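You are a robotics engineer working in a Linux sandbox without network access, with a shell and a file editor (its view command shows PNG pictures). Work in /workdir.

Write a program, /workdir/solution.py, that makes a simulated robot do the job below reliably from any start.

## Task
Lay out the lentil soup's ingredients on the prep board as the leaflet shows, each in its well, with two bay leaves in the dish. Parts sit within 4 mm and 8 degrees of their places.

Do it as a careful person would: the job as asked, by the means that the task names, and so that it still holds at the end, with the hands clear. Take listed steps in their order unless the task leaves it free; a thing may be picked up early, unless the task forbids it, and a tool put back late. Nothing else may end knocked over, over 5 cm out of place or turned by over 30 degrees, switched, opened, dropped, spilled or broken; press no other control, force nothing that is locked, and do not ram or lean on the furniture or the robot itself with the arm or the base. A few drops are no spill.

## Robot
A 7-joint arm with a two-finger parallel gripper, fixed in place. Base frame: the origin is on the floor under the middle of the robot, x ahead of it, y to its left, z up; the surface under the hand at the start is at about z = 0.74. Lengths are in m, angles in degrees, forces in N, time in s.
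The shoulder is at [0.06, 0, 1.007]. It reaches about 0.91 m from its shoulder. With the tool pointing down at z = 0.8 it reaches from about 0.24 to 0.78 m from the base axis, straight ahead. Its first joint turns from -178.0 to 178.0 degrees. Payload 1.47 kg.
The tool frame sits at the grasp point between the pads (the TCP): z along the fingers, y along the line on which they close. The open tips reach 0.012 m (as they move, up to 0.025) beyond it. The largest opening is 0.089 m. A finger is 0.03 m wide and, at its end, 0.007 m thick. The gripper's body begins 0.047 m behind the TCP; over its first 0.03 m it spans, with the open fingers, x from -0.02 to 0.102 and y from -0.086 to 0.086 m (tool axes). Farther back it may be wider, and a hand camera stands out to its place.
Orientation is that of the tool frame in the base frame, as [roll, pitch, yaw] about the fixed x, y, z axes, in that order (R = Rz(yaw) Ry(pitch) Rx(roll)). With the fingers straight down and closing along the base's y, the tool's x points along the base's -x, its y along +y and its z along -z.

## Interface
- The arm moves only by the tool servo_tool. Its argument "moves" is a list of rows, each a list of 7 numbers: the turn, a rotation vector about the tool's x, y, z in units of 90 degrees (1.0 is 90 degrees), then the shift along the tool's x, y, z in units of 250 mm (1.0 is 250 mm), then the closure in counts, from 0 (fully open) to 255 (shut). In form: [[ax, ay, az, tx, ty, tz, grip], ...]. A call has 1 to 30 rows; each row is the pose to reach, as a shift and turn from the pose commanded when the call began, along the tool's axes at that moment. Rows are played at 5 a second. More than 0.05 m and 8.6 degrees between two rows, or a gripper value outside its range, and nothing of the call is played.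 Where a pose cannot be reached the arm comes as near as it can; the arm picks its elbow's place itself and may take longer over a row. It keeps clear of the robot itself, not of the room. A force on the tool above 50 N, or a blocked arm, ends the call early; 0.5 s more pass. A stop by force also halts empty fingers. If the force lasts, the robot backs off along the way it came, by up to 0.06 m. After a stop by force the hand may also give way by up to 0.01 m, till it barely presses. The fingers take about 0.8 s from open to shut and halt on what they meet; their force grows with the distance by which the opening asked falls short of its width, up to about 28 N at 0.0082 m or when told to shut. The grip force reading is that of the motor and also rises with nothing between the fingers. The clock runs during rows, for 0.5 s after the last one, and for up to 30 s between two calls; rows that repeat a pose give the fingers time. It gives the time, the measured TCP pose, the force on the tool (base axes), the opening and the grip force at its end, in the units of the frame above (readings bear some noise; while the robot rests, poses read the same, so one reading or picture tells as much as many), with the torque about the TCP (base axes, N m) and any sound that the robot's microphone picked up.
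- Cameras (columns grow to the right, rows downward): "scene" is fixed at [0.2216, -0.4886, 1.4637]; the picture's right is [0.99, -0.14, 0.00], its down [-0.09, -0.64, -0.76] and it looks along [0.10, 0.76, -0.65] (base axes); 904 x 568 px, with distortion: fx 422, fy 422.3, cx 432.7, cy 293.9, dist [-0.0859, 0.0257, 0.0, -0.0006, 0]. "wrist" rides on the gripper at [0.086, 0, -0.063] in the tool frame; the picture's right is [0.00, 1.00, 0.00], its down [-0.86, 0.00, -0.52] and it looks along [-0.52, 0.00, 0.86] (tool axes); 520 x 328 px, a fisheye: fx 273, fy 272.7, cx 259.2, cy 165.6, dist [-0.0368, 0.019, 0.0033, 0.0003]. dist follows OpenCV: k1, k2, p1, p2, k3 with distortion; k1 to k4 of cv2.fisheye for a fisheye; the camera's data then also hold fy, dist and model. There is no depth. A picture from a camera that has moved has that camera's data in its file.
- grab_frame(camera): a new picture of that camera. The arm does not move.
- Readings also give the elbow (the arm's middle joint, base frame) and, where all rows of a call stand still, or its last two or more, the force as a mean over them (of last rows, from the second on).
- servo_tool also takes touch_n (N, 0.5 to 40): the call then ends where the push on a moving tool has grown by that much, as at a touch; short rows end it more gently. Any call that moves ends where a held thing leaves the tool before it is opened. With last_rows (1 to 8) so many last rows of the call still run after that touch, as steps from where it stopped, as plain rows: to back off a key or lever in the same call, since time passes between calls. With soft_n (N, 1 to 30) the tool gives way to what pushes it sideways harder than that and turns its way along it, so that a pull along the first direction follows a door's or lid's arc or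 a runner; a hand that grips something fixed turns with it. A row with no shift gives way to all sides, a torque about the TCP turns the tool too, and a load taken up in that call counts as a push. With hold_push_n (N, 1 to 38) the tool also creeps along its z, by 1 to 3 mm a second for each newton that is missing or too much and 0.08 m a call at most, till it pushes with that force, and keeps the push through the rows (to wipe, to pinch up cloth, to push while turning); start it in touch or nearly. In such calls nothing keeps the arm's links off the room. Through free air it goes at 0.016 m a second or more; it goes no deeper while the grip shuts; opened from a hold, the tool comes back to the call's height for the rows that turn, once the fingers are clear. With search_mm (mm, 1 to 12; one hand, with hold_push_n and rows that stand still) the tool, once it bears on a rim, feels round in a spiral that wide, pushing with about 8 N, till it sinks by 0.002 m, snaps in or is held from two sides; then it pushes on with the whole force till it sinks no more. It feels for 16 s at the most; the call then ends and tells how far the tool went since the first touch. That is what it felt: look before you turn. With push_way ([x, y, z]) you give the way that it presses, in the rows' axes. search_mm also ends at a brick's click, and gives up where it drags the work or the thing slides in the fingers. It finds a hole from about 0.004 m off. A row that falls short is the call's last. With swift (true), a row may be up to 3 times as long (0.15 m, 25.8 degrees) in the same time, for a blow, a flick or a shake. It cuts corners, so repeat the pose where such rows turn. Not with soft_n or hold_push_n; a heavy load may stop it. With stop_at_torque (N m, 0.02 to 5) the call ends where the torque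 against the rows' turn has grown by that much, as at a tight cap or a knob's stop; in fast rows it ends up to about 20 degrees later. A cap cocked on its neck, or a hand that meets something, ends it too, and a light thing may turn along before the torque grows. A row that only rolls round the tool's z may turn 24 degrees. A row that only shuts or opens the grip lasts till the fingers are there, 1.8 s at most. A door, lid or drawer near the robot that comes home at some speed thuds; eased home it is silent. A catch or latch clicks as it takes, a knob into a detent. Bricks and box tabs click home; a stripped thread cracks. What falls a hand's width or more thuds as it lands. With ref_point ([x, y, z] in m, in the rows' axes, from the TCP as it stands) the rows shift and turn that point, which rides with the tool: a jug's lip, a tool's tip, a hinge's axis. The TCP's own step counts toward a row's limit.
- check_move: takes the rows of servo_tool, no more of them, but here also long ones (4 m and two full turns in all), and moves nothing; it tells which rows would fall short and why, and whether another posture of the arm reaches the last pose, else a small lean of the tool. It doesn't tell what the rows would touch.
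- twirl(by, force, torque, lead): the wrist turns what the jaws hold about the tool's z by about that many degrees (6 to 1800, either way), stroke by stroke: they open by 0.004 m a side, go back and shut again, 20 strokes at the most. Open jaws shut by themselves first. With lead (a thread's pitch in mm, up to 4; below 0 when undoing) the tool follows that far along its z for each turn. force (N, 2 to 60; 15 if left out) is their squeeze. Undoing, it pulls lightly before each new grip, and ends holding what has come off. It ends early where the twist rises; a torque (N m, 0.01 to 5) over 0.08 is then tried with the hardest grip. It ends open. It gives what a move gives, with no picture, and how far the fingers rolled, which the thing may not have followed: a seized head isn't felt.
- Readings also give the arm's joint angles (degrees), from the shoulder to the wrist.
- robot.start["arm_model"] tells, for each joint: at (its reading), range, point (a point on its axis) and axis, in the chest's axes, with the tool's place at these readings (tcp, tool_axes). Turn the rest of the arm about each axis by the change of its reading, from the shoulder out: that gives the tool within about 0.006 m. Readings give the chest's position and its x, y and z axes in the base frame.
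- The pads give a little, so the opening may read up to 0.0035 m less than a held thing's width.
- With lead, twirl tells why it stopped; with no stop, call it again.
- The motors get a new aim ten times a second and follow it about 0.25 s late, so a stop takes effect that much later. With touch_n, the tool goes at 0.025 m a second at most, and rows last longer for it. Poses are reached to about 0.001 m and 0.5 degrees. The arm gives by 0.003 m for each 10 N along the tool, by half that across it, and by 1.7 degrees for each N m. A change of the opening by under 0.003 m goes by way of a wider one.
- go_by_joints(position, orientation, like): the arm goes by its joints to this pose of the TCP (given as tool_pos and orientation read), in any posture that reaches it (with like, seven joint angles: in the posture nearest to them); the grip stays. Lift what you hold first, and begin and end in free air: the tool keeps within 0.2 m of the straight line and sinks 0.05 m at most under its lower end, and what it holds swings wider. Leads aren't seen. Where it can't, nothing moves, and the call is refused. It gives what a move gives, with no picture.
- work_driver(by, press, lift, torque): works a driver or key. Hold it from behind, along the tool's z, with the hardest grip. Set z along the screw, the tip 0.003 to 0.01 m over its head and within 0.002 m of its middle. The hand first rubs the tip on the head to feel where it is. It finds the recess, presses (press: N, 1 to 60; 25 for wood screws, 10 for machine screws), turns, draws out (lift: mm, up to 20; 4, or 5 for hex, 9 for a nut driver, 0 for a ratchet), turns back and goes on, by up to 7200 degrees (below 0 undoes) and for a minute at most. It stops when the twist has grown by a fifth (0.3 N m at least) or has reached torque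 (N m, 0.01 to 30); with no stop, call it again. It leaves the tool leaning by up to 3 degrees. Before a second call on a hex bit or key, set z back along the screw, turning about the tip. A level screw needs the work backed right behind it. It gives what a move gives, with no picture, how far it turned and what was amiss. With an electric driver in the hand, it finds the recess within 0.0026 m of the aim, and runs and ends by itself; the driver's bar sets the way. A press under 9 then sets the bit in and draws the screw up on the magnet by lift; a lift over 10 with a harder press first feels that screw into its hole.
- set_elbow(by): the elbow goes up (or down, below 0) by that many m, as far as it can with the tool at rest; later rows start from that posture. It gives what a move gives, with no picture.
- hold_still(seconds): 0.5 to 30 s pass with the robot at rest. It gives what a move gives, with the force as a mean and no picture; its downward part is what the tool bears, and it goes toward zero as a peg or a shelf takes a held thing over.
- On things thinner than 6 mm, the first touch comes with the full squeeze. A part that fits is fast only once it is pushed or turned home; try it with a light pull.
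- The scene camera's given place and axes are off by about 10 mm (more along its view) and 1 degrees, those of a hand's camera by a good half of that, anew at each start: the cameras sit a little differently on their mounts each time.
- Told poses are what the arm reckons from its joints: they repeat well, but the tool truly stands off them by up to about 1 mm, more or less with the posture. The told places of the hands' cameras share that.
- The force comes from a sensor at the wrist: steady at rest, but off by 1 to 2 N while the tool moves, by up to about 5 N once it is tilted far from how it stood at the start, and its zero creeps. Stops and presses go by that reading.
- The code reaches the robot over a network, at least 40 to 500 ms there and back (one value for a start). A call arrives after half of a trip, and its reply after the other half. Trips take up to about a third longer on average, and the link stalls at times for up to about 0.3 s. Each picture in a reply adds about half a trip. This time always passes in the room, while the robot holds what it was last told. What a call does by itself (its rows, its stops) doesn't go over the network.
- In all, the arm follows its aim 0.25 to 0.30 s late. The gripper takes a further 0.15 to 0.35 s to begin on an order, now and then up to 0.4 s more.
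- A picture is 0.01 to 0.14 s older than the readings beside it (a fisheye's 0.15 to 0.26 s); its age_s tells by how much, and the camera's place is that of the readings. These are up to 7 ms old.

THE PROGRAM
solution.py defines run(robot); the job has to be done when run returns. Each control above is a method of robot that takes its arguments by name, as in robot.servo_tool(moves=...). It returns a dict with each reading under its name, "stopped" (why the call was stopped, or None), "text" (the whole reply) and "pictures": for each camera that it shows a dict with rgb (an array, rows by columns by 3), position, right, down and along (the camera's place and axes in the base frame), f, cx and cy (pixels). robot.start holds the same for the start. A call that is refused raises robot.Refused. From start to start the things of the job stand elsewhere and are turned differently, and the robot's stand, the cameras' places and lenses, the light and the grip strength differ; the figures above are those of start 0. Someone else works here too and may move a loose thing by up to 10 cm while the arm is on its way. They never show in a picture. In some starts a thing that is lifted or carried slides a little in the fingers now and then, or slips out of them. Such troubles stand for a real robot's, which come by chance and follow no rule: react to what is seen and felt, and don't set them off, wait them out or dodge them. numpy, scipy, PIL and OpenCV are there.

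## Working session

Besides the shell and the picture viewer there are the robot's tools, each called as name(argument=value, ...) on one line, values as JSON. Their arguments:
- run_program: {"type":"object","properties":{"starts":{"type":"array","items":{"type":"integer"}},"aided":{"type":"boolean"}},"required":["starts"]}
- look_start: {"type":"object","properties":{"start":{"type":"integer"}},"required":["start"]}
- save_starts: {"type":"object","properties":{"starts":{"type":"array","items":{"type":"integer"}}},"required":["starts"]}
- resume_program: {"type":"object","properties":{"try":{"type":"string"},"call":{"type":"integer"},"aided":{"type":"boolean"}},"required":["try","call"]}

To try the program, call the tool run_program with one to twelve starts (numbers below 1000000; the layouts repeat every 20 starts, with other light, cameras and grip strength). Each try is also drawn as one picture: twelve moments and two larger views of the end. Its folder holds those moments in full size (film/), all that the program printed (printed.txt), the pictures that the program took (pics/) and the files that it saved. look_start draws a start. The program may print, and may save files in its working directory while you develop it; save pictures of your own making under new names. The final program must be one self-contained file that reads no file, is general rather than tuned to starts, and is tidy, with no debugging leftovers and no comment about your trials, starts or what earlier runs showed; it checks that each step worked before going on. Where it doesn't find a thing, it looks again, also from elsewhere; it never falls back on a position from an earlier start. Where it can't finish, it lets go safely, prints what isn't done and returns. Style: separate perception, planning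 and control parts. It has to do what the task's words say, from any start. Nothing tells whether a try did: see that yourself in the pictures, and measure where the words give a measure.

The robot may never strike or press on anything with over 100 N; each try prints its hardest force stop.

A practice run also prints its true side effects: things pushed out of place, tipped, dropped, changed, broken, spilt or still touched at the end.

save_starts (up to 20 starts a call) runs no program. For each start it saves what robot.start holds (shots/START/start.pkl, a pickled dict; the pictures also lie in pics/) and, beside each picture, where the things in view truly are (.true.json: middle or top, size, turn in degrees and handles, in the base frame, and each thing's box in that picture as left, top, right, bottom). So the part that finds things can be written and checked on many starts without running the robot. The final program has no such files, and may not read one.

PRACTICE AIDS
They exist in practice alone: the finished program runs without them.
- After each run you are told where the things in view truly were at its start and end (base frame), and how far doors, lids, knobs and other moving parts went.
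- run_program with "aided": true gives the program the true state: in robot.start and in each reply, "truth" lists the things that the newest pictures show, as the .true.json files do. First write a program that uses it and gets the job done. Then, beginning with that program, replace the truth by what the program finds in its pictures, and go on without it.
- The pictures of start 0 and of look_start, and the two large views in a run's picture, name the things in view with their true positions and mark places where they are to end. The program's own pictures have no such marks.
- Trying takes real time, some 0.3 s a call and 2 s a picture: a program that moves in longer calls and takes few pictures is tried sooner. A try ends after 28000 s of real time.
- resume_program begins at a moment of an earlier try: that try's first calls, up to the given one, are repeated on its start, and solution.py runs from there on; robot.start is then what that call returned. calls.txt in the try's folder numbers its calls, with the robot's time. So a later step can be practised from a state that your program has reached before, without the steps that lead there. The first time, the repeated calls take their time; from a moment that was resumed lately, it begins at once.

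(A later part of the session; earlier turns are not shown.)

View /workdir/v/a.png

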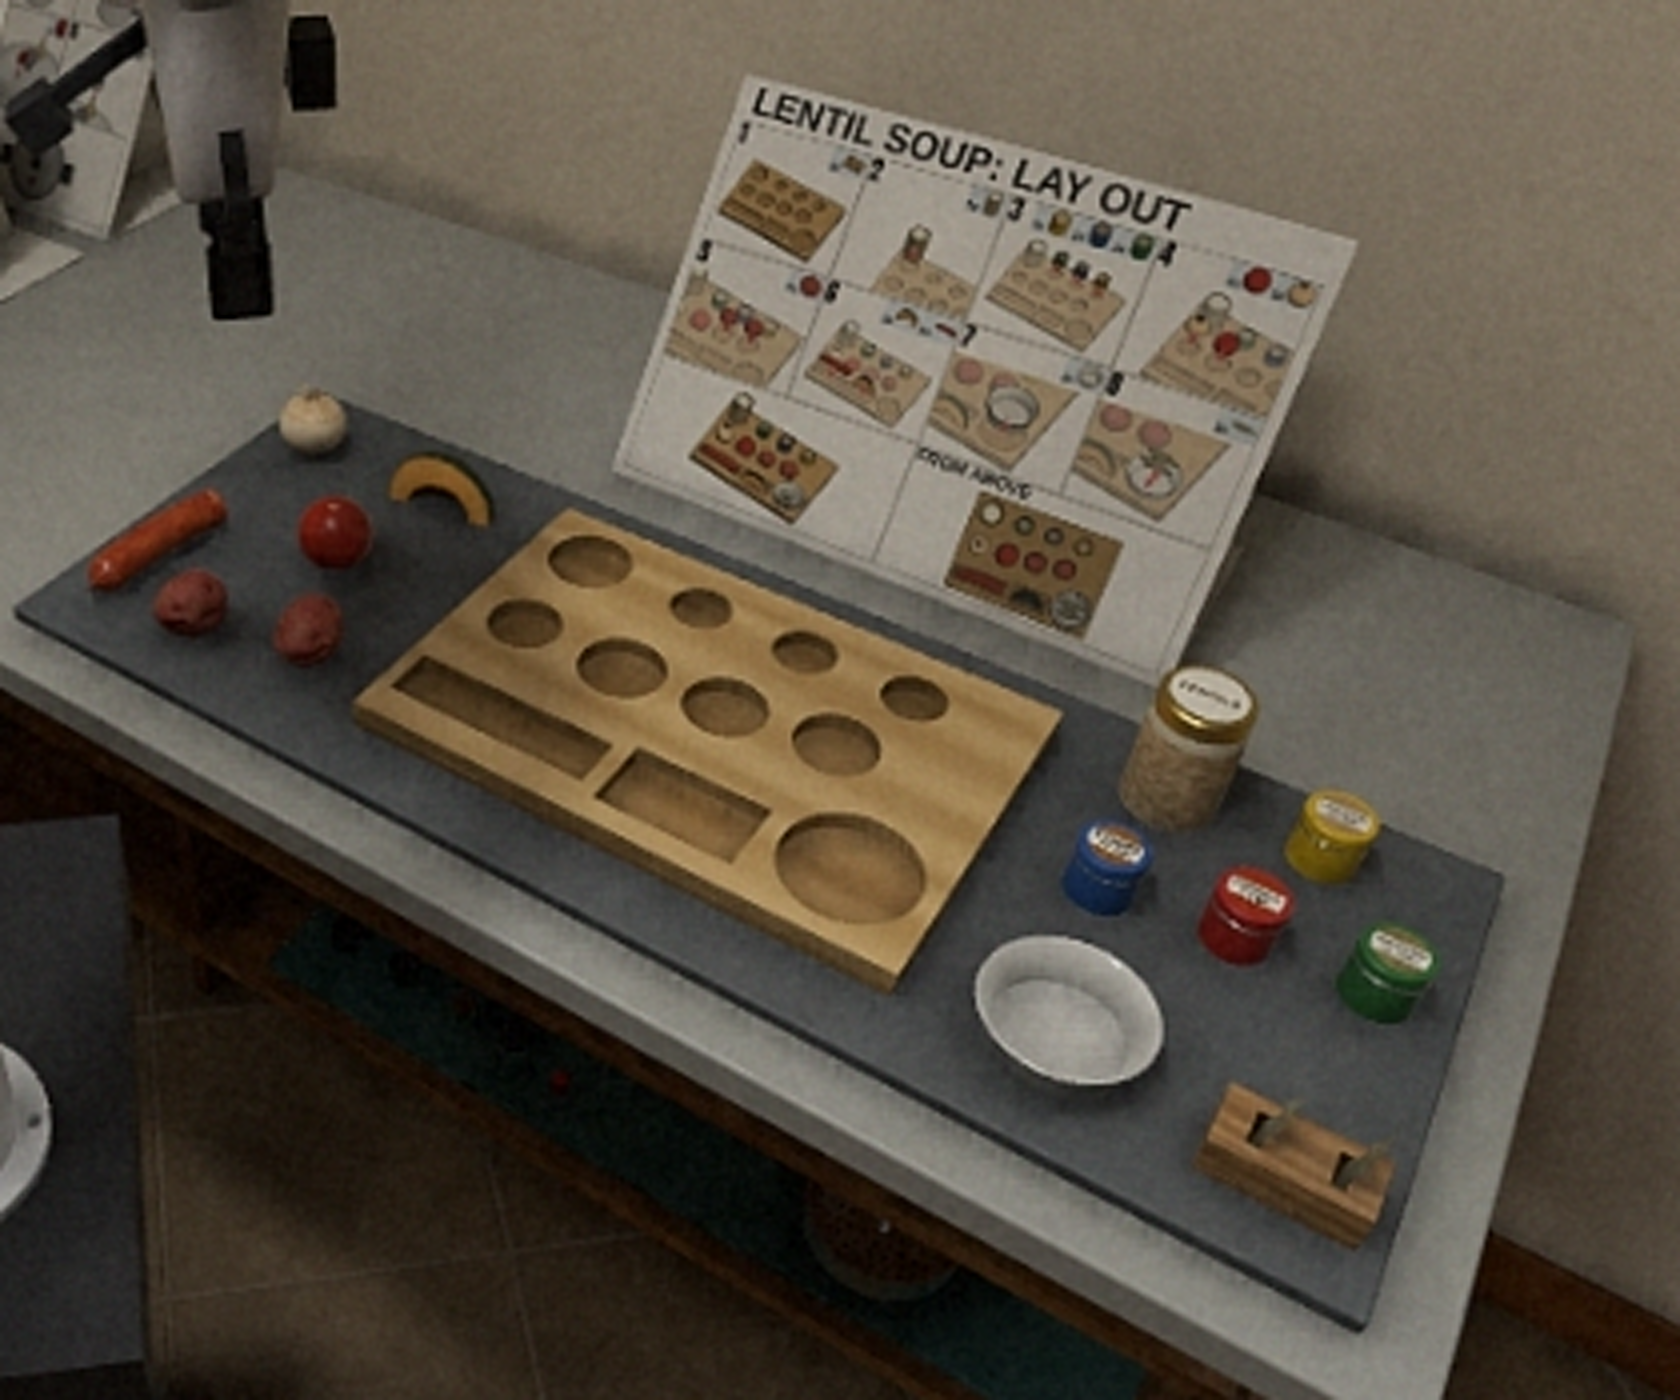

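View /workdir/v/sc0.png

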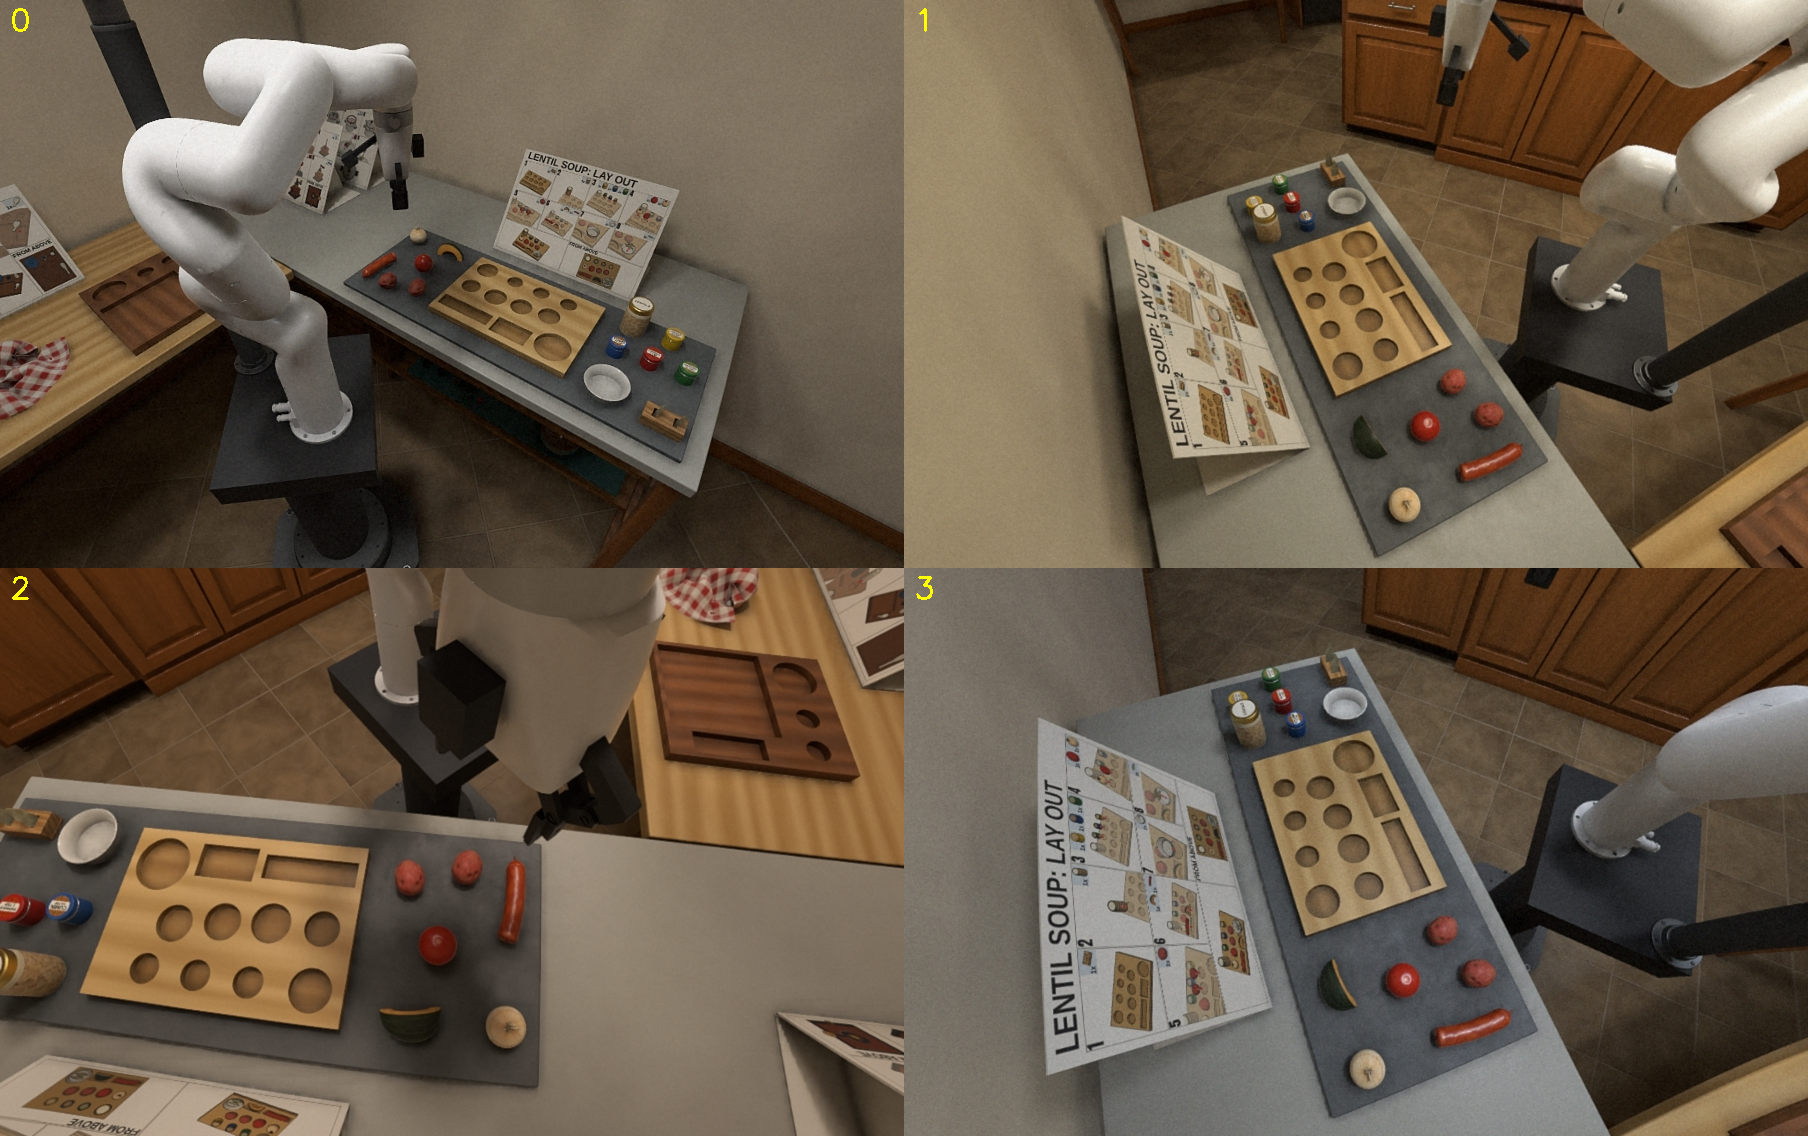

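```bash
cd /workdir; python3 -c "
import json,pickle,numpy as np
for s in range(20):
    d=pickle.load(open(f'/workdir/shots/{s}/start.pkl','rb'))
    T={}
    for c in ['scene','wrist']:
        for t in json.load(open(f'/workdir/shots/{s}/pics/000_{c}.true.json'))['things']:
            T[(t['name'],tuple(t['centre']))]=t
    b=[t for t in T.values() if t['name']=='prep board'][0]
    a=np.radians(b['yaw']);R=np.array([[np.cos(a),np.sin(a)],[-np.sin(a),np.cos(a)]])
    print('---',s,d['tool_pos'],b['centre'],b['yaw'],d['pictures']['scene']['position'],d['pictures']['scene']['f'],d['pictures']['scene']['model'],d['pictures']['wrist']['f'],d['pictures']['wrist']['dist'])
    print('   ',' '.join(f\"{t['name'][:7]}:{np.round(R@(np.array(t['centre'][:2])-b['centre'][:2])*1000).astype(int).tolist()}/{t['yaw']-b['yaw']:.0f}\" for k,t in sorted(T.items())))
"
```

```text
--- 0 [0.2615, 0.3127, 1.0555] [0.528, 0.222, 0.762] -45.0 [ 0.2216 -0.4886  1.4637] 422.0 radial 273.0 [-0.0368  0.019   0.0033  0.0003]
    baby po:[-326, -111]/70 baby po:[-245, -87]/105 coriand:[345, 115]/0 cumin t:[245, 15]/0 fresh b:[370, -115]/-5 fresh b:[410, -116]/-5 herb di:[262, -100]/0 lentil :[255, 110]/0 oregano:[395, 30]/0 pearl o:[-390, 100]/20 prep bo:[0, 0]/0 salad t:[-295, 5]/0 sausage:[-395, -70]/86 slate b:[0, 0]/0 squash :[-270, 110]/8
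--- 1 [0.4578, -0.07, 1.0971] [0.528, 0.222, 0.762] -45.0 [0.403  0.6424 1.4607] 388.9 radial 273.0 [-0.0368  0.019   0.0033  0.0003]
    baby po:[-326, -111]/70 baby po:[-245, -87]/105 coriand:[345, 115]/0 cumin t:[245, 15]/0 fresh b:[370, -115]/-5 fresh b:[410, -116]/-5 herb di:[262, -100]/0 lentil :[255, 110]/0 oregano:[395, 30]/0 pearl o:[-390, 100]/20 prep bo:[0, 0]/0 salad t:[-295, 5]/0 sausage:[-395, -70]/86 squash :[-270, 110]/8
--- 2 [0.2589, 0.4005, 1.0685] [0.539, 0.221, 0.762] -44.0 [0.3967 0.4956 1.2994] 395.8 radial 273.0 [-0.0368  0.019   0.0033  0.0003]
    baby po:[-327, -111]/70 baby po:[-246, -87]/105 coriand:[346, 114]/0 cumin t:[245, 14]/0 fresh b:[370, -117]/-5 fresh b:[410, -117]/-5 herb di:[262, -101]/0 lentil :[256, 109]/0 oregano:[395, 28]/0 pearl o:[-389, 101]/20 prep bo:[0, 0]/0 salad t:[-295, 6]/0 sausage:[-395, -69]/86 squash :[-270, 111]/8
--- 3 [0.3842, -0.0773, 1.0918] [0.528, 0.222, 0.762] -45.0 [0.4025 0.4947 1.2996] 341.9 radial 273.0 [-0.0368  0.019   0.0033  0.0003]
    baby po:[-326, -111]/70 baby po:[-245, -87]/105 coriand:[345, 115]/0 cumin t:[245, 15]/0 fresh b:[370, -115]/-5 fresh b:[410, -116]/-5 herb di:[262, -100]/0 lentil :[255, 110]/0 oregano:[395, 30]/0 pearl o:[-390, 100]/20 prep bo:[0, 0]/0 salad t:[-295, 5]/0 sausage:[-395, -70]/86 squash :[-270, 110]/8
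--- 4 [0.4058, 0.3467, 1.0888] [0.528, 0.222, 0.762] -45.0 [0.3985 0.6438 1.4598] 459.5 radial 273.0 [-0.0368  0.019   0.0033  0.0003]
    baby po:[-327, -112]/70 baby po:[-245, -87]/105 coriand:[345, 115]/0 cumin t:[245, 15]/0 fresh b:[370, -115]/-5 fresh b:[409, -115]/-5 herb di:[262, -100]/0 lentil :[255, 110]/0 oregano:[395, 30]/0 pearl o:[-390, 100]/20 prep bo:[0, 0]/0 recipe :[16, 303]/-1 salad t:[-295, 5]/0 sausage:[-395, -70]/86 slate b:[0, 0]/0 squash :[-270, 110]/8
--- 5 [0.403, 0.0956, 1.0327] [0.532, 0.224, 0.762] -45.0 [0.2214 0.4942 1.4596] 456.7 radial 273.0 [-0.0368  0.019   0.0033  0.0003]
    baby po:[-327, -110]/70 baby po:[-245, -86]/105 coriand:[345, 115]/0 cumin t:[245, 15]/0 fresh b:[370, -115]/-5 fresh b:[409, -115]/-5 herb di:[262, -100]/0 lentil :[255, 110]/0 oregano:[395, 30]/0 pearl o:[-390, 101]/20 prep bo:[0, 0]/0 salad t:[-295, 6]/0 sausage:[-395, -69]/86 slate b:[0, 0]/0 squash :[-269, 111]/8
--- 6 [0.4107, 0.0592, 1.0232] [0.528, 0.222, 0.762] -45.0 [ 0.3944 -0.6394  1.3043] 417.3 radial 273.0 [-0.0368  0.019   0.0033  0.0003]
    baby po:[-326, -111]/70 baby po:[-245, -87]/105 coriand:[345, 115]/0 cumin t:[245, 15]/0 fresh b:[370, -115]/-5 fresh b:[410, -116]/-5 herb di:[262, -100]/0 lentil :[255, 110]/0 oregano:[395, 30]/0 paprika:[320, 25]/0 pearl o:[-390, 100]/20 prep bo:[0, 0]/0 salad t:[-295, 5]/0 sausage:[-395, -70]/86 slate b:[0, 0]/0 squash :[-270, 110]/8
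--- 7 [0.3984, 0.009, 1.0486] [0.536, 0.229, 0.762] -45.0 [0.2169 0.494  1.46  ] 356.6 radial 273.0 [-0.0368  0.019   0.0033  0.0003]
    baby po:[-325, -114]/70 baby po:[-245, -89]/105 coriand:[344, 118]/0 cumin t:[246, 17]/0 fresh b:[371, -112]/-5 fresh b:[412, -112]/-4 herb di:[263, -98]/0 lentil :[255, 112]/0 oregano:[395, 33]/0 pearl o:[-390, 96]/20 prep bo:[0, 0]/0 salad t:[-294, 3]/0 sausage:[-394, -73]/86 slate b:[0, 0]/0 squash :[-270, 107]/8
--- 8 [0.1814, 0.3711, 1.0574] [0.528, 0.222, 0.762] -45.0 [ 0.4058 -0.6405  1.4632] 452.7 radial 273.0 [-0.0368  0.019   0.0033  0.0003]
    baby po:[-326, -111]/70 baby po:[-245, -87]/105 coriand:[345, 115]/0 cumin t:[245, 15]/0 fresh b:[370, -115]/-5 fresh b:[410, -116]/-5 herb di:[262, -100]/0 lentil :[255, 110]/0 oregano:[395, 30]/0 pearl o:[-390, 100]/20 prep bo:[0, 0]/0 salad t:[-295, 5]/0 sausage:[-395, -70]/86 squash :[-270, 110]/8
--- 9 [0.3623, 0.1003, 1.0805] [0.528, 0.222, 0.762] -45.0 [0.2183 0.4939 1.4598] 409.2 radial 273.0 [-0.0368  0.019   0.0033  0.0003]
    baby po:[-326, -111]/70 baby po:[-245, -87]/105 coriand:[345, 115]/0 cumin t:[245, 15]/0 fresh b:[370, -115]/-5 fresh b:[410, -116]/-5 herb di:[262, -100]/0 lentil :[255, 110]/0 oregano:[395, 30]/0 pearl o:[-390, 100]/20 prep bo:[0, 0]/0 salad t:[-295, 5]/0 sausage:[-395, -70]/86 slate b:[0, 0]/0 squash :[-270, 110]/8
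--- 10 [0.4486, 0.0523, 0.9979] [0.538, 0.221, 0.762] -45.0 [0.0515 0.6413 1.4613] 503.7 radial 273.0 [-0.0368  0.019   0.0033  0.0003]
    baby po:[-325, -113]/70 baby po:[-245, -88]/105 coriand:[344, 117]/0 cumin t:[245, 16]/0 fresh b:[371, -113]/-5 fresh b:[411, -114]/-4 herb di:[263, -99]/0 lentil :[255, 111]/0 oregano:[395, 32]/0 paprika:[320, 26]/0 pearl o:[-390, 98]/20 prep bo:[0, 0]/0 salad t:[-295, 4]/0 sausage:[-395, -72]/86 slate b:[0, 0]/0 squash :[-270, 109]/8
--- 11 [0.394, 0.1299, 1.0636] [0.528, 0.222, 0.762] -45.0 [0.4041 0.6445 1.4601] 513.9 radial 273.0 [-0.0368  0.019   0.0033  0.0003]
    baby po:[-326, -111]/70 baby po:[-245, -87]/105 coriand:[345, 115]/0 cumin t:[245, 15]/0 fresh b:[370, -115]/-5 fresh b:[410, -116]/-5 herb di:[262, -100]/0 lentil :[255, 110]/0 oregano:[395, 30]/0 pearl o:[-390, 100]/20 prep bo:[0, 0]/0 salad t:[-295, 5]/0 sausage:[-395, -70]/86 slate b:[0, 0]/0 squash :[-270, 110]/8
--- 12 [0.4784, -0.1323, 1.0098] [0.528, 0.222, 0.762] -45.0 [0.4004 0.641  1.4614] 404.7 radial 273.0 [-0.0368  0.019   0.0033  0.0003]
    baby po:[-326, -111]/70 baby po:[-245, -87]/105 coriand:[345, 115]/0 cumin t:[245, 15]/0 fresh b:[370, -115]/-5 fresh b:[410, -116]/-5 herb di:[262, -100]/0 lentil :[255, 110]/0 oregano:[395, 30]/0 paprika:[320, 25]/0 pearl o:[-390, 100]/20 prep bo:[0, 0]/0 salad t:[-295, 5]/0 sausage:[-395, -70]/86 slate b:[0, 0]/0 squash :[-270, 110]/8
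--- 13 [0.4393, -0.144, 1.0399] [0.528, 0.222, 0.762] -45.0 [0.2249 0.6425 1.4613] 469.0 radial 273.0 [-0.0368  0.019   0.0033  0.0003]
    baby po:[-326, -111]/70 baby po:[-245, -87]/105 coriand:[345, 115]/0 cumin t:[245, 15]/0 fresh b:[370, -115]/-5 fresh b:[410, -116]/-5 herb di:[262, -100]/0 lentil :[255, 110]/0 oregano:[395, 30]/0 pearl o:[-390, 100]/20 prep bo:[0, 0]/0 salad t:[-295, 5]/0 sausage:[-395, -70]/86 squash :[-270, 110]/8
--- 14 [0.461, 0.0401, 1.0214] [0.528, 0.222, 0.762] -45.0 [0.2275 0.4977 1.4606] 393.9 radial 273.0 [-0.0368  0.019   0.0033  0.0003]
    baby po:[-326, -111]/70 baby po:[-245, -87]/105 coriand:[345, 115]/0 cumin t:[245, 15]/0 fresh b:[370, -115]/-5 fresh b:[410, -116]/-5 herb di:[262, -100]/0 lentil :[255, 110]/0 oregano:[395, 30]/0 paprika:[320, 25]/0 pearl o:[-390, 100]/20 prep bo:[0, 0]/0 salad t:[-295, 5]/0 sausage:[-395, -70]/86 slate b:[0, 0]/0 squash :[-270, 110]/8
--- 15 [0.2389, 0.4021, 1.0604] [0.543, 0.224, 0.762] -45.0 [ 0.3982 -0.6384  1.4641] 422.6 radial 273.0 [-0.0368  0.019   0.0033  0.0003]
    baby po:[-327, -112]/70 baby po:[-246, -88]/105 coriand:[344, 115]/0 cumin t:[245, 16]/0 fresh b:[369, -115]/-5 fresh b:[409, -115]/-4 herb di:[262, -100]/0 lentil :[255, 110]/0 oregano:[395, 31]/0 pearl o:[-390, 99]/20 prep bo:[0, 0]/0 salad t:[-296, 4]/0 sausage:[-396, -71]/86 squash :[-271, 110]/8
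--- 16 [0.4442, 0.1304, 1.011] [0.528, 0.222, 0.762] -45.0 [0.4029 0.4971 1.459 ] 414.6 radial 273.0 [-0.0368  0.019   0.0033  0.0003]
    baby po:[-326, -111]/70 baby po:[-245, -87]/105 coriand:[345, 115]/0 cumin t:[245, 15]/0 fresh b:[370, -115]/-5 fresh b:[410, -116]/-5 herb di:[262, -100]/0 lentil :[255, 110]/0 oregano:[395, 30]/0 paprika:[320, 25]/0 pearl o:[-390, 100]/20 prep bo:[0, 0]/0 salad t:[-295, 5]/0 sausage:[-395, -70]/86 slate b:[0, 0]/0 squash :[-270, 110]/8
--- 17 [0.4479, 0.1153, 1.0139] [0.528, 0.222, 0.762] -45.0 [0.4025 0.6454 1.4594] 412.3 radial 273.0 [-0.0368  0.019   0.0033  0.0003]
    baby po:[-326, -111]/70 baby po:[-245, -87]/105 coriand:[345, 115]/0 cumin t:[245, 15]/0 fresh b:[370, -115]/-5 fresh b:[410, -116]/-5 herb di:[262, -100]/0 lentil :[255, 110]/0 oregano:[395, 30]/0 paprika:[320, 25]/0 pearl o:[-390, 100]/20 prep bo:[0, 0]/0 salad t:[-295, 5]/0 sausage:[-395, -70]/86 slate b:[0, 0]/0 squash :[-270, 110]/8
--- 18 [0.3806, 0.3738, 1.078] [0.528, 0.222, 0.762] -45.0 [ 0.2275 -0.4923  1.4629] 452.5 radial 273.0 [-0.0368  0.019   0.0033  0.0003]
    baby po:[-326, -111]/70 baby po:[-245, -87]/105 coriand:[345, 115]/0 cumin t:[245, 15]/0 fresh b:[370, -115]/-5 fresh b:[410, -116]/-5 herb di:[262, -100]/0 lentil :[255, 110]/0 oregano:[395, 30]/0 pearl o:[-390, 100]/20 prep bo:[0, 0]/0 salad t:[-295, 5]/0 sausage:[-395, -70]/86 slate b:[0, 0]/0 squash :[-270, 110]/8
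--- 19 [0.4414, 0.3002, 1.0457] [0.528, 0.222, 0.762] -45.0 [ 0.2258 -0.4883  1.466 ] 519.6 radial 273.0 [-0.0368  0.019   0.0033  0.0003]
    baby po:[-327, -112]/70 baby po:[-245, -87]/105 coriand:[345, 115]/0 cumin t:[245, 15]/0 fresh b:[370, -115]/-5 fresh b:[409, -115]/-5 herb di:[262, -100]/0 lentil :[255, 110]/0 oregano:[395, 30]/0 pearl o:[-390, 100]/20 prep bo:[0, 0]/0 recipe :[-6, 311]/0 salad t:[-295, 5]/0 sausage:[-395, -70]/86 slate b:[0, 0]/0 squash :[-270, 110]/8
```

View /workdir/v/sc1.png

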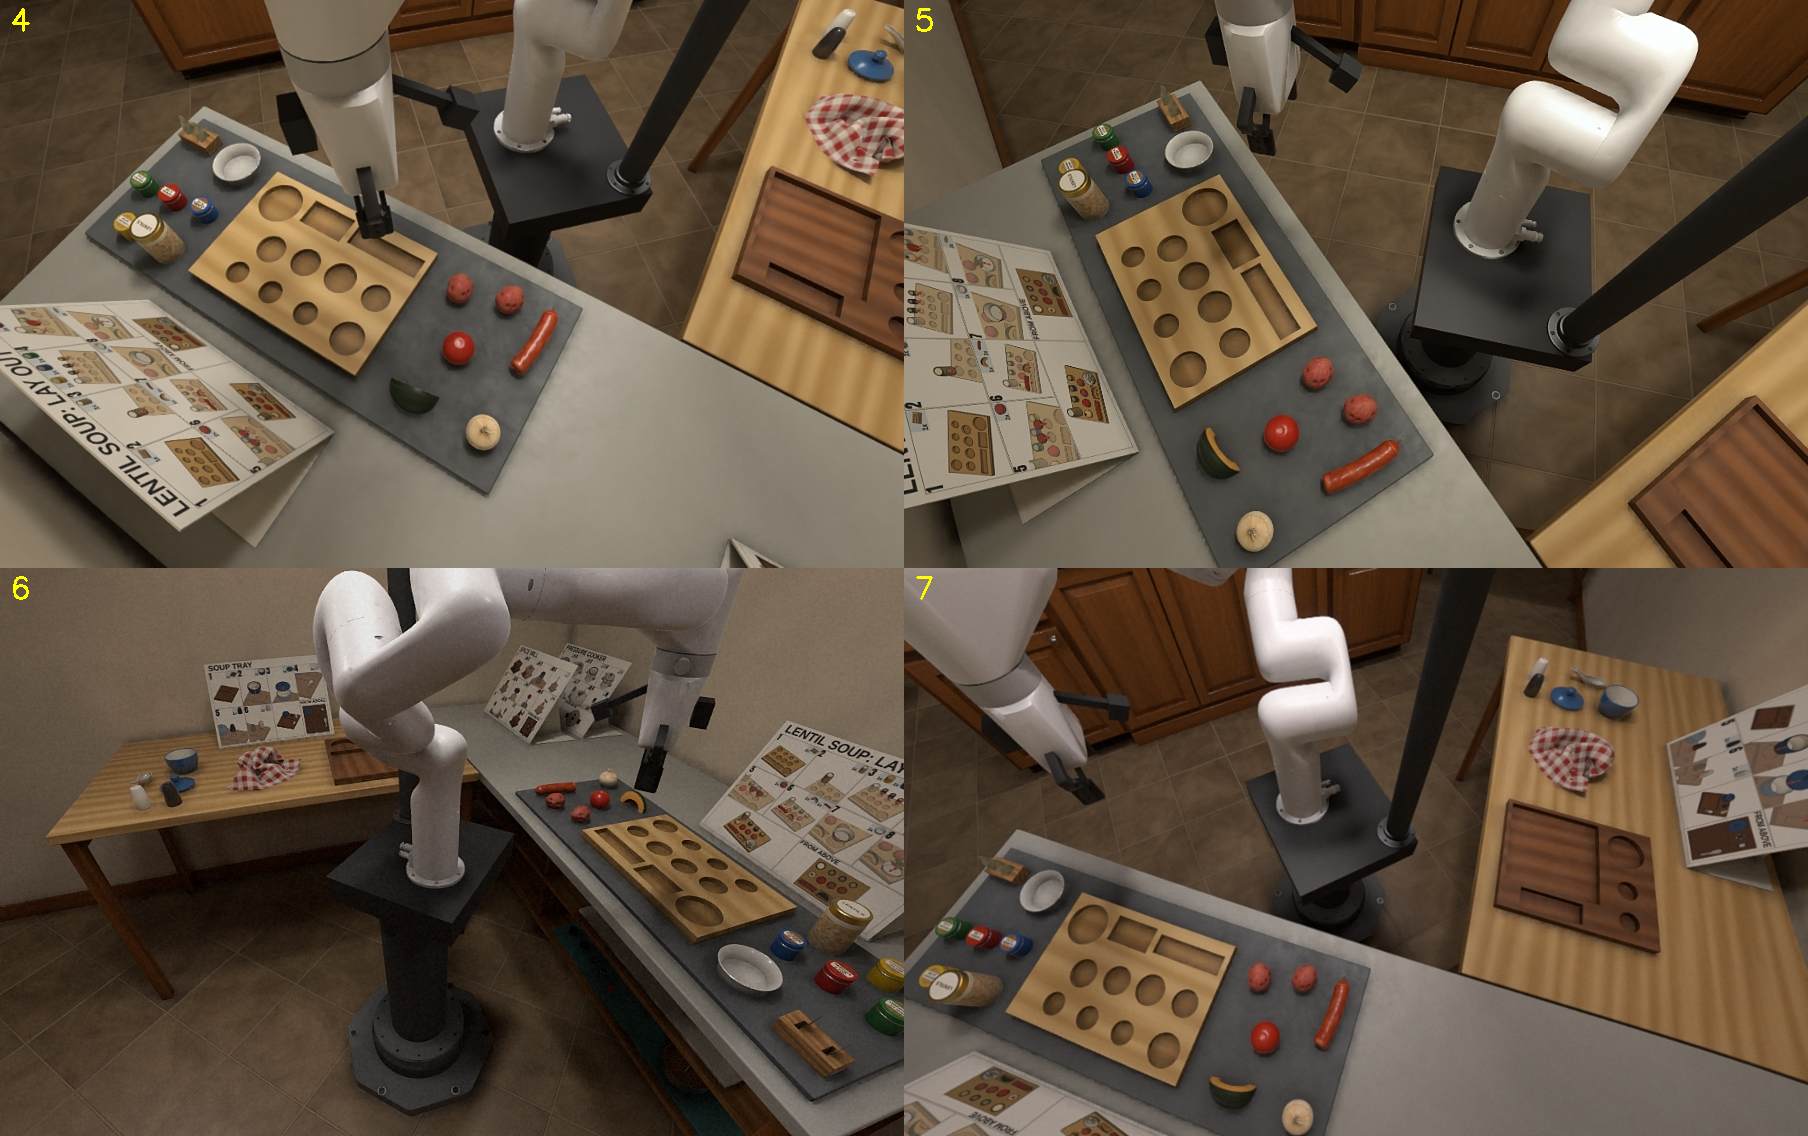

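look_start(start=8)

```text
clock: 0.0
tool_pos: [0.1814, 0.3711, 1.0574]
orientation: [-180.0, 0.0, 180.0]
wrist_force: [0.0, 0.0, 0.0]
torque: [0.0, 0.0, 0.0]
gripper_width: 0.0888
grip_force: 0.1
joint angles: [68.8, -17.2, 2.6, 119.7, 0.8, 77.6, -108.8]
elbow: [0.0439, -0.033, 1.3018]
chest position: [0.0001, -0.0001, 1.0067]
chest axes: [[1.0, -0.0004, 0.0], [0.0004, 1.0, 0.0], [0.0, 0.0, 1.0]]
pictures: runs/002_start8/pics/000_scene.png, runs/002_start8/pics/000_wrist.png
```

View /workdir/runs/002_start8/pics/000_scene.png

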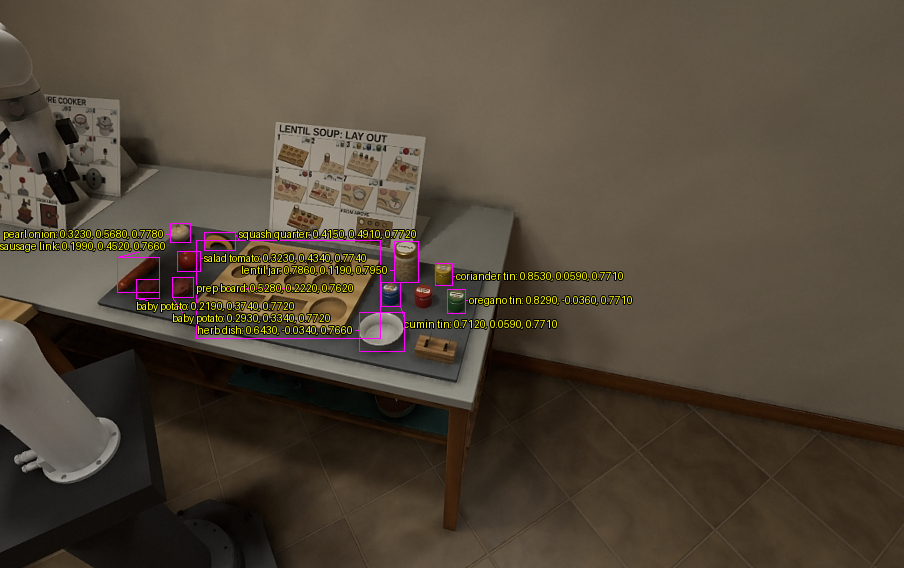

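View /workdir/v/sc4.png

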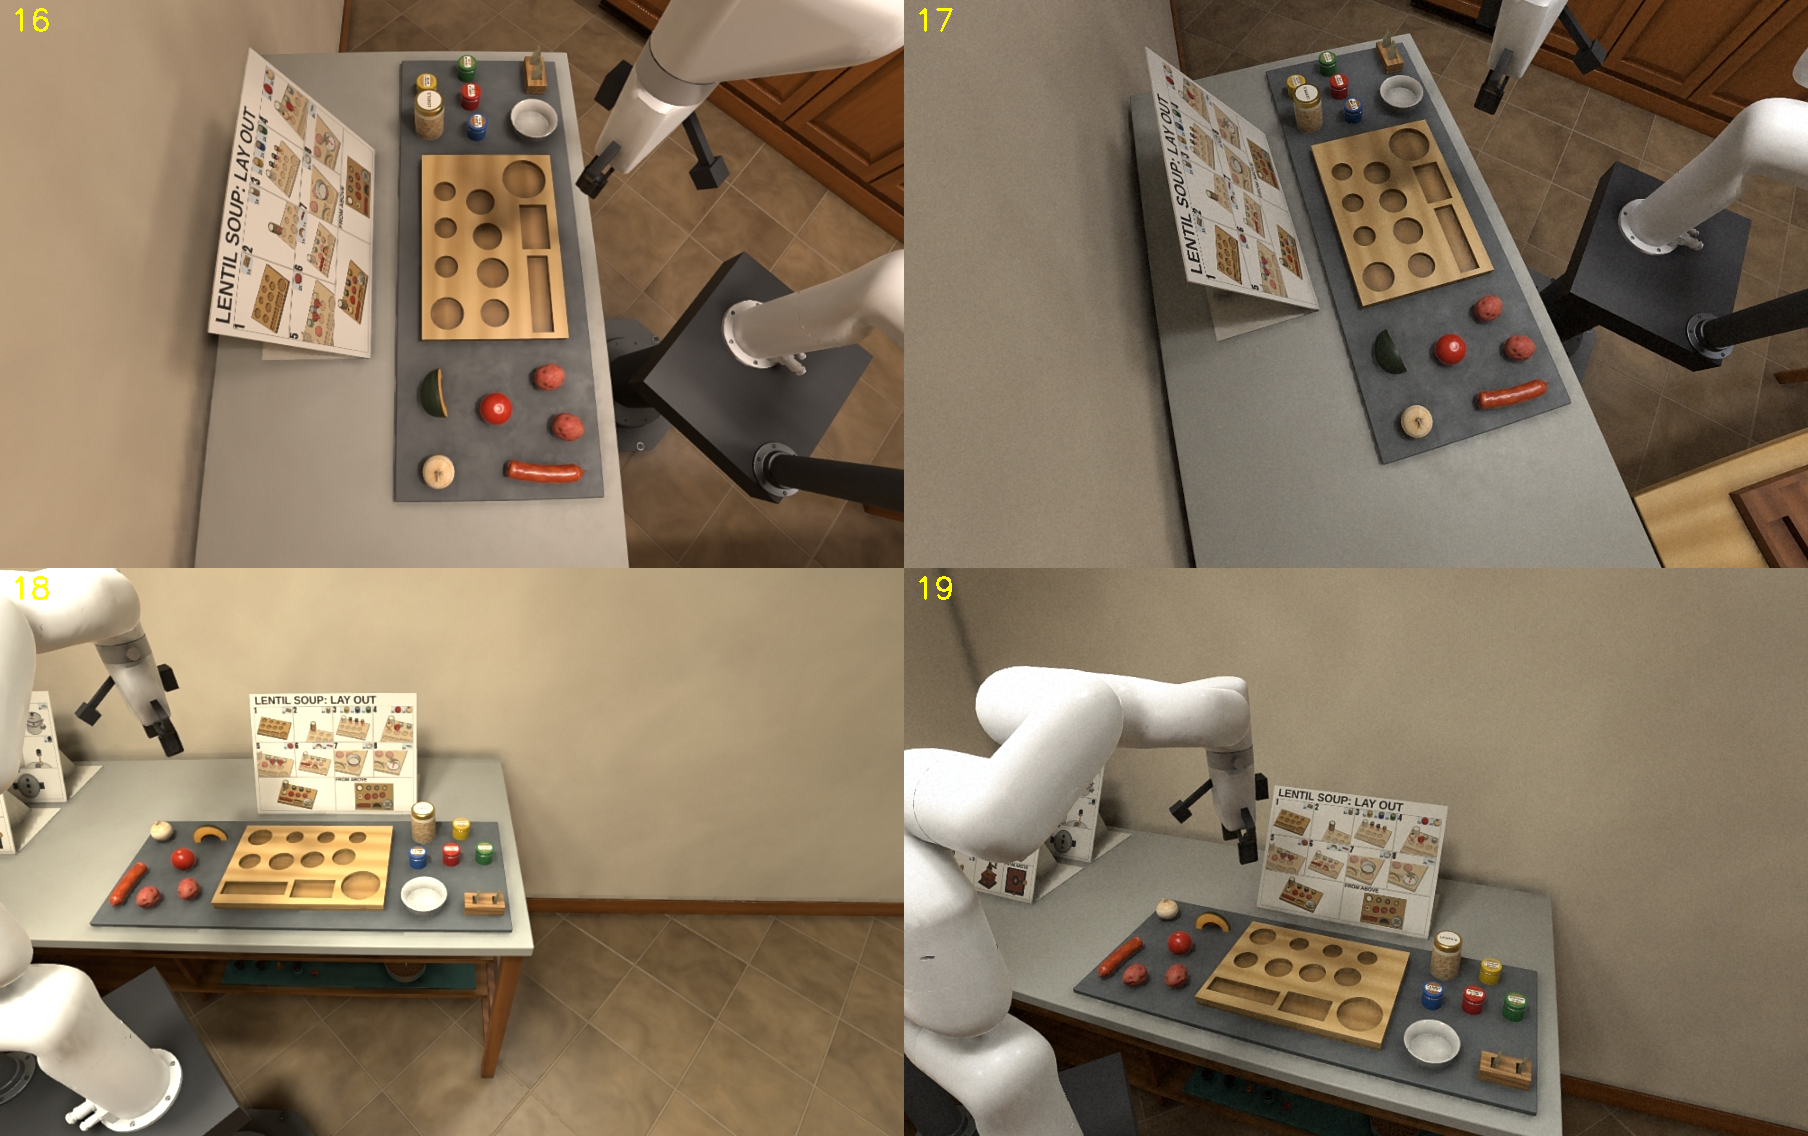

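```bash
mkdir -p /workdir/dev && cd /workdir/dev && cat > base.py <<'EOF'
import numpy as np, cv2, pickle, json
from scipy.spatial.transform import Rotation as Rot

def rot_of(rpy): return Rot.from_euler('xyz', rpy, degrees=True).as_matrix()
def rz(a): return Rot.from_euler('z', a, degrees=True).as_matrix()
def ry(a): return Rot.from_euler('y', a, degrees=True).as_matrix()
def rx(a): return Rot.from_euler('x', a, degrees=True).as_matrix()
DOWN = np.diag([-1.0, 1.0, -1.0])
def toolR(heading, lean=0.0):
    """heading: direction in which the camera looks; lean: fingers tip toward heading"""
    return rz(heading) @ ry(-lean) @ DOWN
CAM = np.array([0.086, 0, -0.063])

class Arm:
    def __init__(s, robot):
        s.r = robot; s.last = robot.start
        s.p = np.array(robot.start['tool_pos'], float); s.R = rot_of(robot.start['orientation'])
        s.g = 0
    def rows(s, p, R, g, step=0.04, turn=7.5):
        rv = Rot.from_matrix(s.R.T @ R).as_rotvec(degrees=True)
        d = s.R.T @ (np.asarray(p) - s.p)
        n = int(max(1, np.ceil(np.linalg.norm(d) / step), np.ceil(np.linalg.norm(rv) / turn)))
        return [list(map(float, list(rv * k / n / 90) + list(d * k / n / 0.25) + [g])) for k in range(1, n + 1)]
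    def go(s, p, R=None, g=None, step=0.04, turn=7.5, hold=1, **kw):
        R = s.R if R is None else R
        g = s.g if g is None else g
        p = np.asarray(p, float)
        rows = s.rows(p, R, g, step, turn)
        if len(rows) + hold > 30:
            mid = Rot.from_matrix(s.R.T @ R).as_rotvec() / 2
            s.go((s.p + p) / 2, s.R @ Rot.from_rotvec(mid).as_matrix(), g, step, turn, 0, **kw)
            return s.go(p, R, g, step, turn, hold, **kw)
        o = s.r.servo_tool(moves=rows + [rows[-1]] * hold, **kw)
        s.last = o; s.g = g
        mp, mR = np.array(o['tool_pos']), rot_of(o['orientation'])
        if o['stopped'] or np.linalg.norm(mp - p) > 0.004:
            print('   stop/short:', o['stopped'], np.round(mp - p, 4))
            s.p, s.R = mp, mR
        else:
            s.p, s.R = p, R
        return o
    def look(s, target, heading, lean, dist):
        R = toolR(heading, lean)
        along = R @ np.array([-0.5168, 0, 0.8561])
        c = np.asarray(target) - dist * along
        return s.go(c - R @ CAM, R)
EOF
cat > e1.py <<'EOF'
def run(robot):
    a = Arm(robot)
    B = np.array([0.528, 0.222, 0.0]); RB = rz(-45)
    def W(u, v, z): return B + RB @ np.array([u, v, z])
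    o = a.go([0.40, 0.15, 1.02], toolR(45, 0))
    print(o['text']); print(o.keys(), o['pictures'].keys())
    log = []
    def snap(name):
        f = robot.grab_frame(camera='wrist')
        log.append((name, f['pictures']['wrist'], a.last['tool_pos'], a.last['orientation'], f.get('truth')))
        print(name, a.last['clock'], a.last['tool_pos'], a.last['orientation'], a.last['joint angles'])
        return f
    f = snap('first'); print(f['text'], f.keys())
    a.look(W(0, 0, .772), 45, -20, 0.30); snap('board')
    a.look(W(0, .29, .88), 45, 25, 0.30); snap('leaf')
    for u in (-0.1, 0.0, 0.1):
        a.look(W(u, .29, .88), 45, 30, 0.19); snap('leaf')
    pickle.dump(log, open('log.pkl', 'wb'))
EOF
cat base.py e1.py > ../solution.py
```

```text
(no output)
```

run_program(starts=[4], aided=true)

```text
start 4: the program ran to its end; ended at 15 s after 12 calls; force stops 0; side effects: none; picture: runs/003_start4/film.png
truly, at the start (base frame, m): prep board middle [0.528, 0.222, 0.762], turned -45.0 degrees; sausage link middle [0.199, 0.452, 0.766], turned 41.0 degrees; squash quarter middle [0.415, 0.491, 0.772], turned -37.0 degrees; baby potato middle [0.218, 0.374, 0.772], turned 25.0 degrees; baby potato middle [0.293, 0.334, 0.772], turned 60.0 degrees; pearl onion middle [0.323, 0.568, 0.778], turned -25.0 degrees; salad tomato middle [0.323, 0.434, 0.774], turned -45.0 degrees; lentil jar middle [0.786, 0.119, 0.795], turned -45.0 degrees; oregano tin middle [0.829, -0.036, 0.771], turned -45.0 degrees; cumin tin middle [0.712, 0.059, 0.771], turned -45.0 degrees; coriander tin middle [0.853, 0.059, 0.771], turned -45.0 degrees; herb dish middle [0.643, -0.034, 0.766], turned -45.0 degrees; fresh bay leaf middle [0.708, -0.121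, 0.787], turned -50.0 degrees; fresh bay leaf middle [0.736, -0.149, 0.787], turned -50.0 degrees; slate board middle [0.528, 0.222, 0.759], turned -45.0 degrees; recipe leaflet middle [0.753, 0.425, 0.873], turned -46.0 degrees
truly, at the end (base frame, m): prep board middle [0.528, 0.222, 0.762], turned -45.0 degrees; sausage link middle [0.199, 0.452, 0.766], turned 41.0 degrees; squash quarter middle [0.415, 0.491, 0.772], turned -37.0 degrees; baby potato middle [0.218, 0.374, 0.772], turned 25.0 degrees; baby potato middle [0.293, 0.334, 0.772], turned 60.0 degrees; pearl onion middle [0.323, 0.568, 0.778], turned -25.0 degrees; salad tomato middle [0.323, 0.434, 0.774], turned -45.0 degrees; lentil jar middle [0.786, 0.119, 0.795], turned -45.0 degrees; oregano tin middle [0.829, -0.036, 0.771], turned -45.0 degrees; cumin tin middle [0.712, 0.059, 0.771], turned -45.0 degrees; coriander tin middle [0.853, 0.059, 0.771], turned -45.0 degrees; herb dish middle [0.643, -0.034, 0.766], turned -45.0 degrees; fresh bay leaf middle [0.708, -0.121, 0.787], turned -50.0 degrees; fresh bay leaf middle [0.736, -0.149, 0.787], turned -50.0 degrees; recipe leaflet middle [0.753, 0.425, 0.873], turned -46.0 degrees; slate board middle [0.528, 0.222, 0.759], turned -45.0 degrees
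clock: 2.4
tool_pos: [0.3996, 0.1496, 1.0192]
orientation: [179.9, 0.2, -134.9]
wrist_force: [-0.1, -0.2, 0.0]
torque: [0.03, -0.01, 0.0]
gripper_width: 0.0888
grip_force: 0.0
joint angles: [88.4, -37.3, -50.7, 127.5, -28.4, 79.4, -175.4]
elbow: [0.097, -0.1521, 1.26]
joints allow a turn about the tool's z of: [360.0, -40.0]
chest position: [-0.0, 0.0001, 1.007]
chest axes: [[1.0, 0.0, 0.0], [0.0, 1.0, 0.0], [0.0, 0.0, 1.0]]
dict_keys(['stopped', 'text', 'clock', 'tool_pos', 'orientation', 'wrist_force', 'torque', 'gripper_width', 'grip_force', 'joint angles', 'elbow', "joints allow a turn about the tool's z of", 'chest position', 'chest axes', 'truth', 'pictures']) dict_keys([])
first 2.4 [0.3996, 0.1496, 1.0192] [179.9, 0.2, -134.9] [88.4, -37.3, -50.7, 127.5, -28.4, 79.4, -175.4]
taken dict_keys(['stopped', 'text', 'taken', 'truth', 'pictures'])
board 4.8 [0.529, 0.2231, 0.9774] [179.9, -20.1, -134.9] [163.3, -50.8, -102.5, 75.0, -45.8, 109.9, -170.6]
leaf 7.4 [0.6306, 0.3248, 1.0266] [180.0, 24.9, -135.0] [150.8, -57.3, -88.7, 88.5, -64.1, 68.0, -163.6]
leaf 9.9 [0.6194, 0.4555, 0.9599] [180.0, 30.0, -135.1] [170.1, -62.1, -100.4, 82.6, -74.6, 57.3, -151.6]
leaf 12.1 [0.6904, 0.3837, 0.96] [179.9, 29.9, -135.2] [165.0, -65.6, -99.5, 76.2, -72.0, 58.3, -163.9]
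leaf 14.5 [0.7594, 0.3131, 0.9592] [-180.0, 30.1, -135.4] [164.7, -81.0, -81.6, 63.3, -87.9, 71.5, -175.4]
```

```bash
cd /workdir; ls -R runs/003_start4; cat runs/003_start4/calls.txt | cut -c1-200; python3 -c "
import pickle,cv2,numpy as np
L=pickle.load(open('runs/003_start4/log.pkl','rb'))
ims=[cv2.resize(l[1]['rgb'][:,:,::-1],None,fx=1.8,fy=1.8,interpolation=cv2.INTER_CUBIC) for l in L]
cv2.imwrite('v/a.png',np.vstack([np.hstack(ims[i:i+2]) for i in (0,2,4)]))
"
```

```text
runs/003_start4:
calls.txt
film
film.png
log.pkl
pics
printed.txt
solution.py

runs/003_start4/film:
00_0s.png
01_0s.png
02_5s.png
03_5s.png
04_5s.png
05_5s.png
06_10s.png
07_10s.png
08_10s.png
09_10s.png
10_15s.png
11_15s.png

runs/003_start4/pics:
000_scene.json
000_scene.png
000_wrist.json
000_wrist.png
002_wrist.json
002_wrist.png
004_wrist.json
004_wrist.png
007_wrist.json
007_wrist.png
009_wrist.json
009_wrist.png
012_wrist.json
012_wrist.png
014_wrist.json
014_wrist.png
1 2.4 s servo_tool
2 2.7 s grab_frame
3 4.8 s servo_tool
4 5.0 s grab_frame
5 7.4 s servo_tool
6 7.7 s grab_frame
7 9.9 s servo_tool
8 10.2 s grab_frame
9 12.1 s servo_tool
10 12.4 s grab_frame
11 14.5 s servo_tool
12 14.8 s grab_frame
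```

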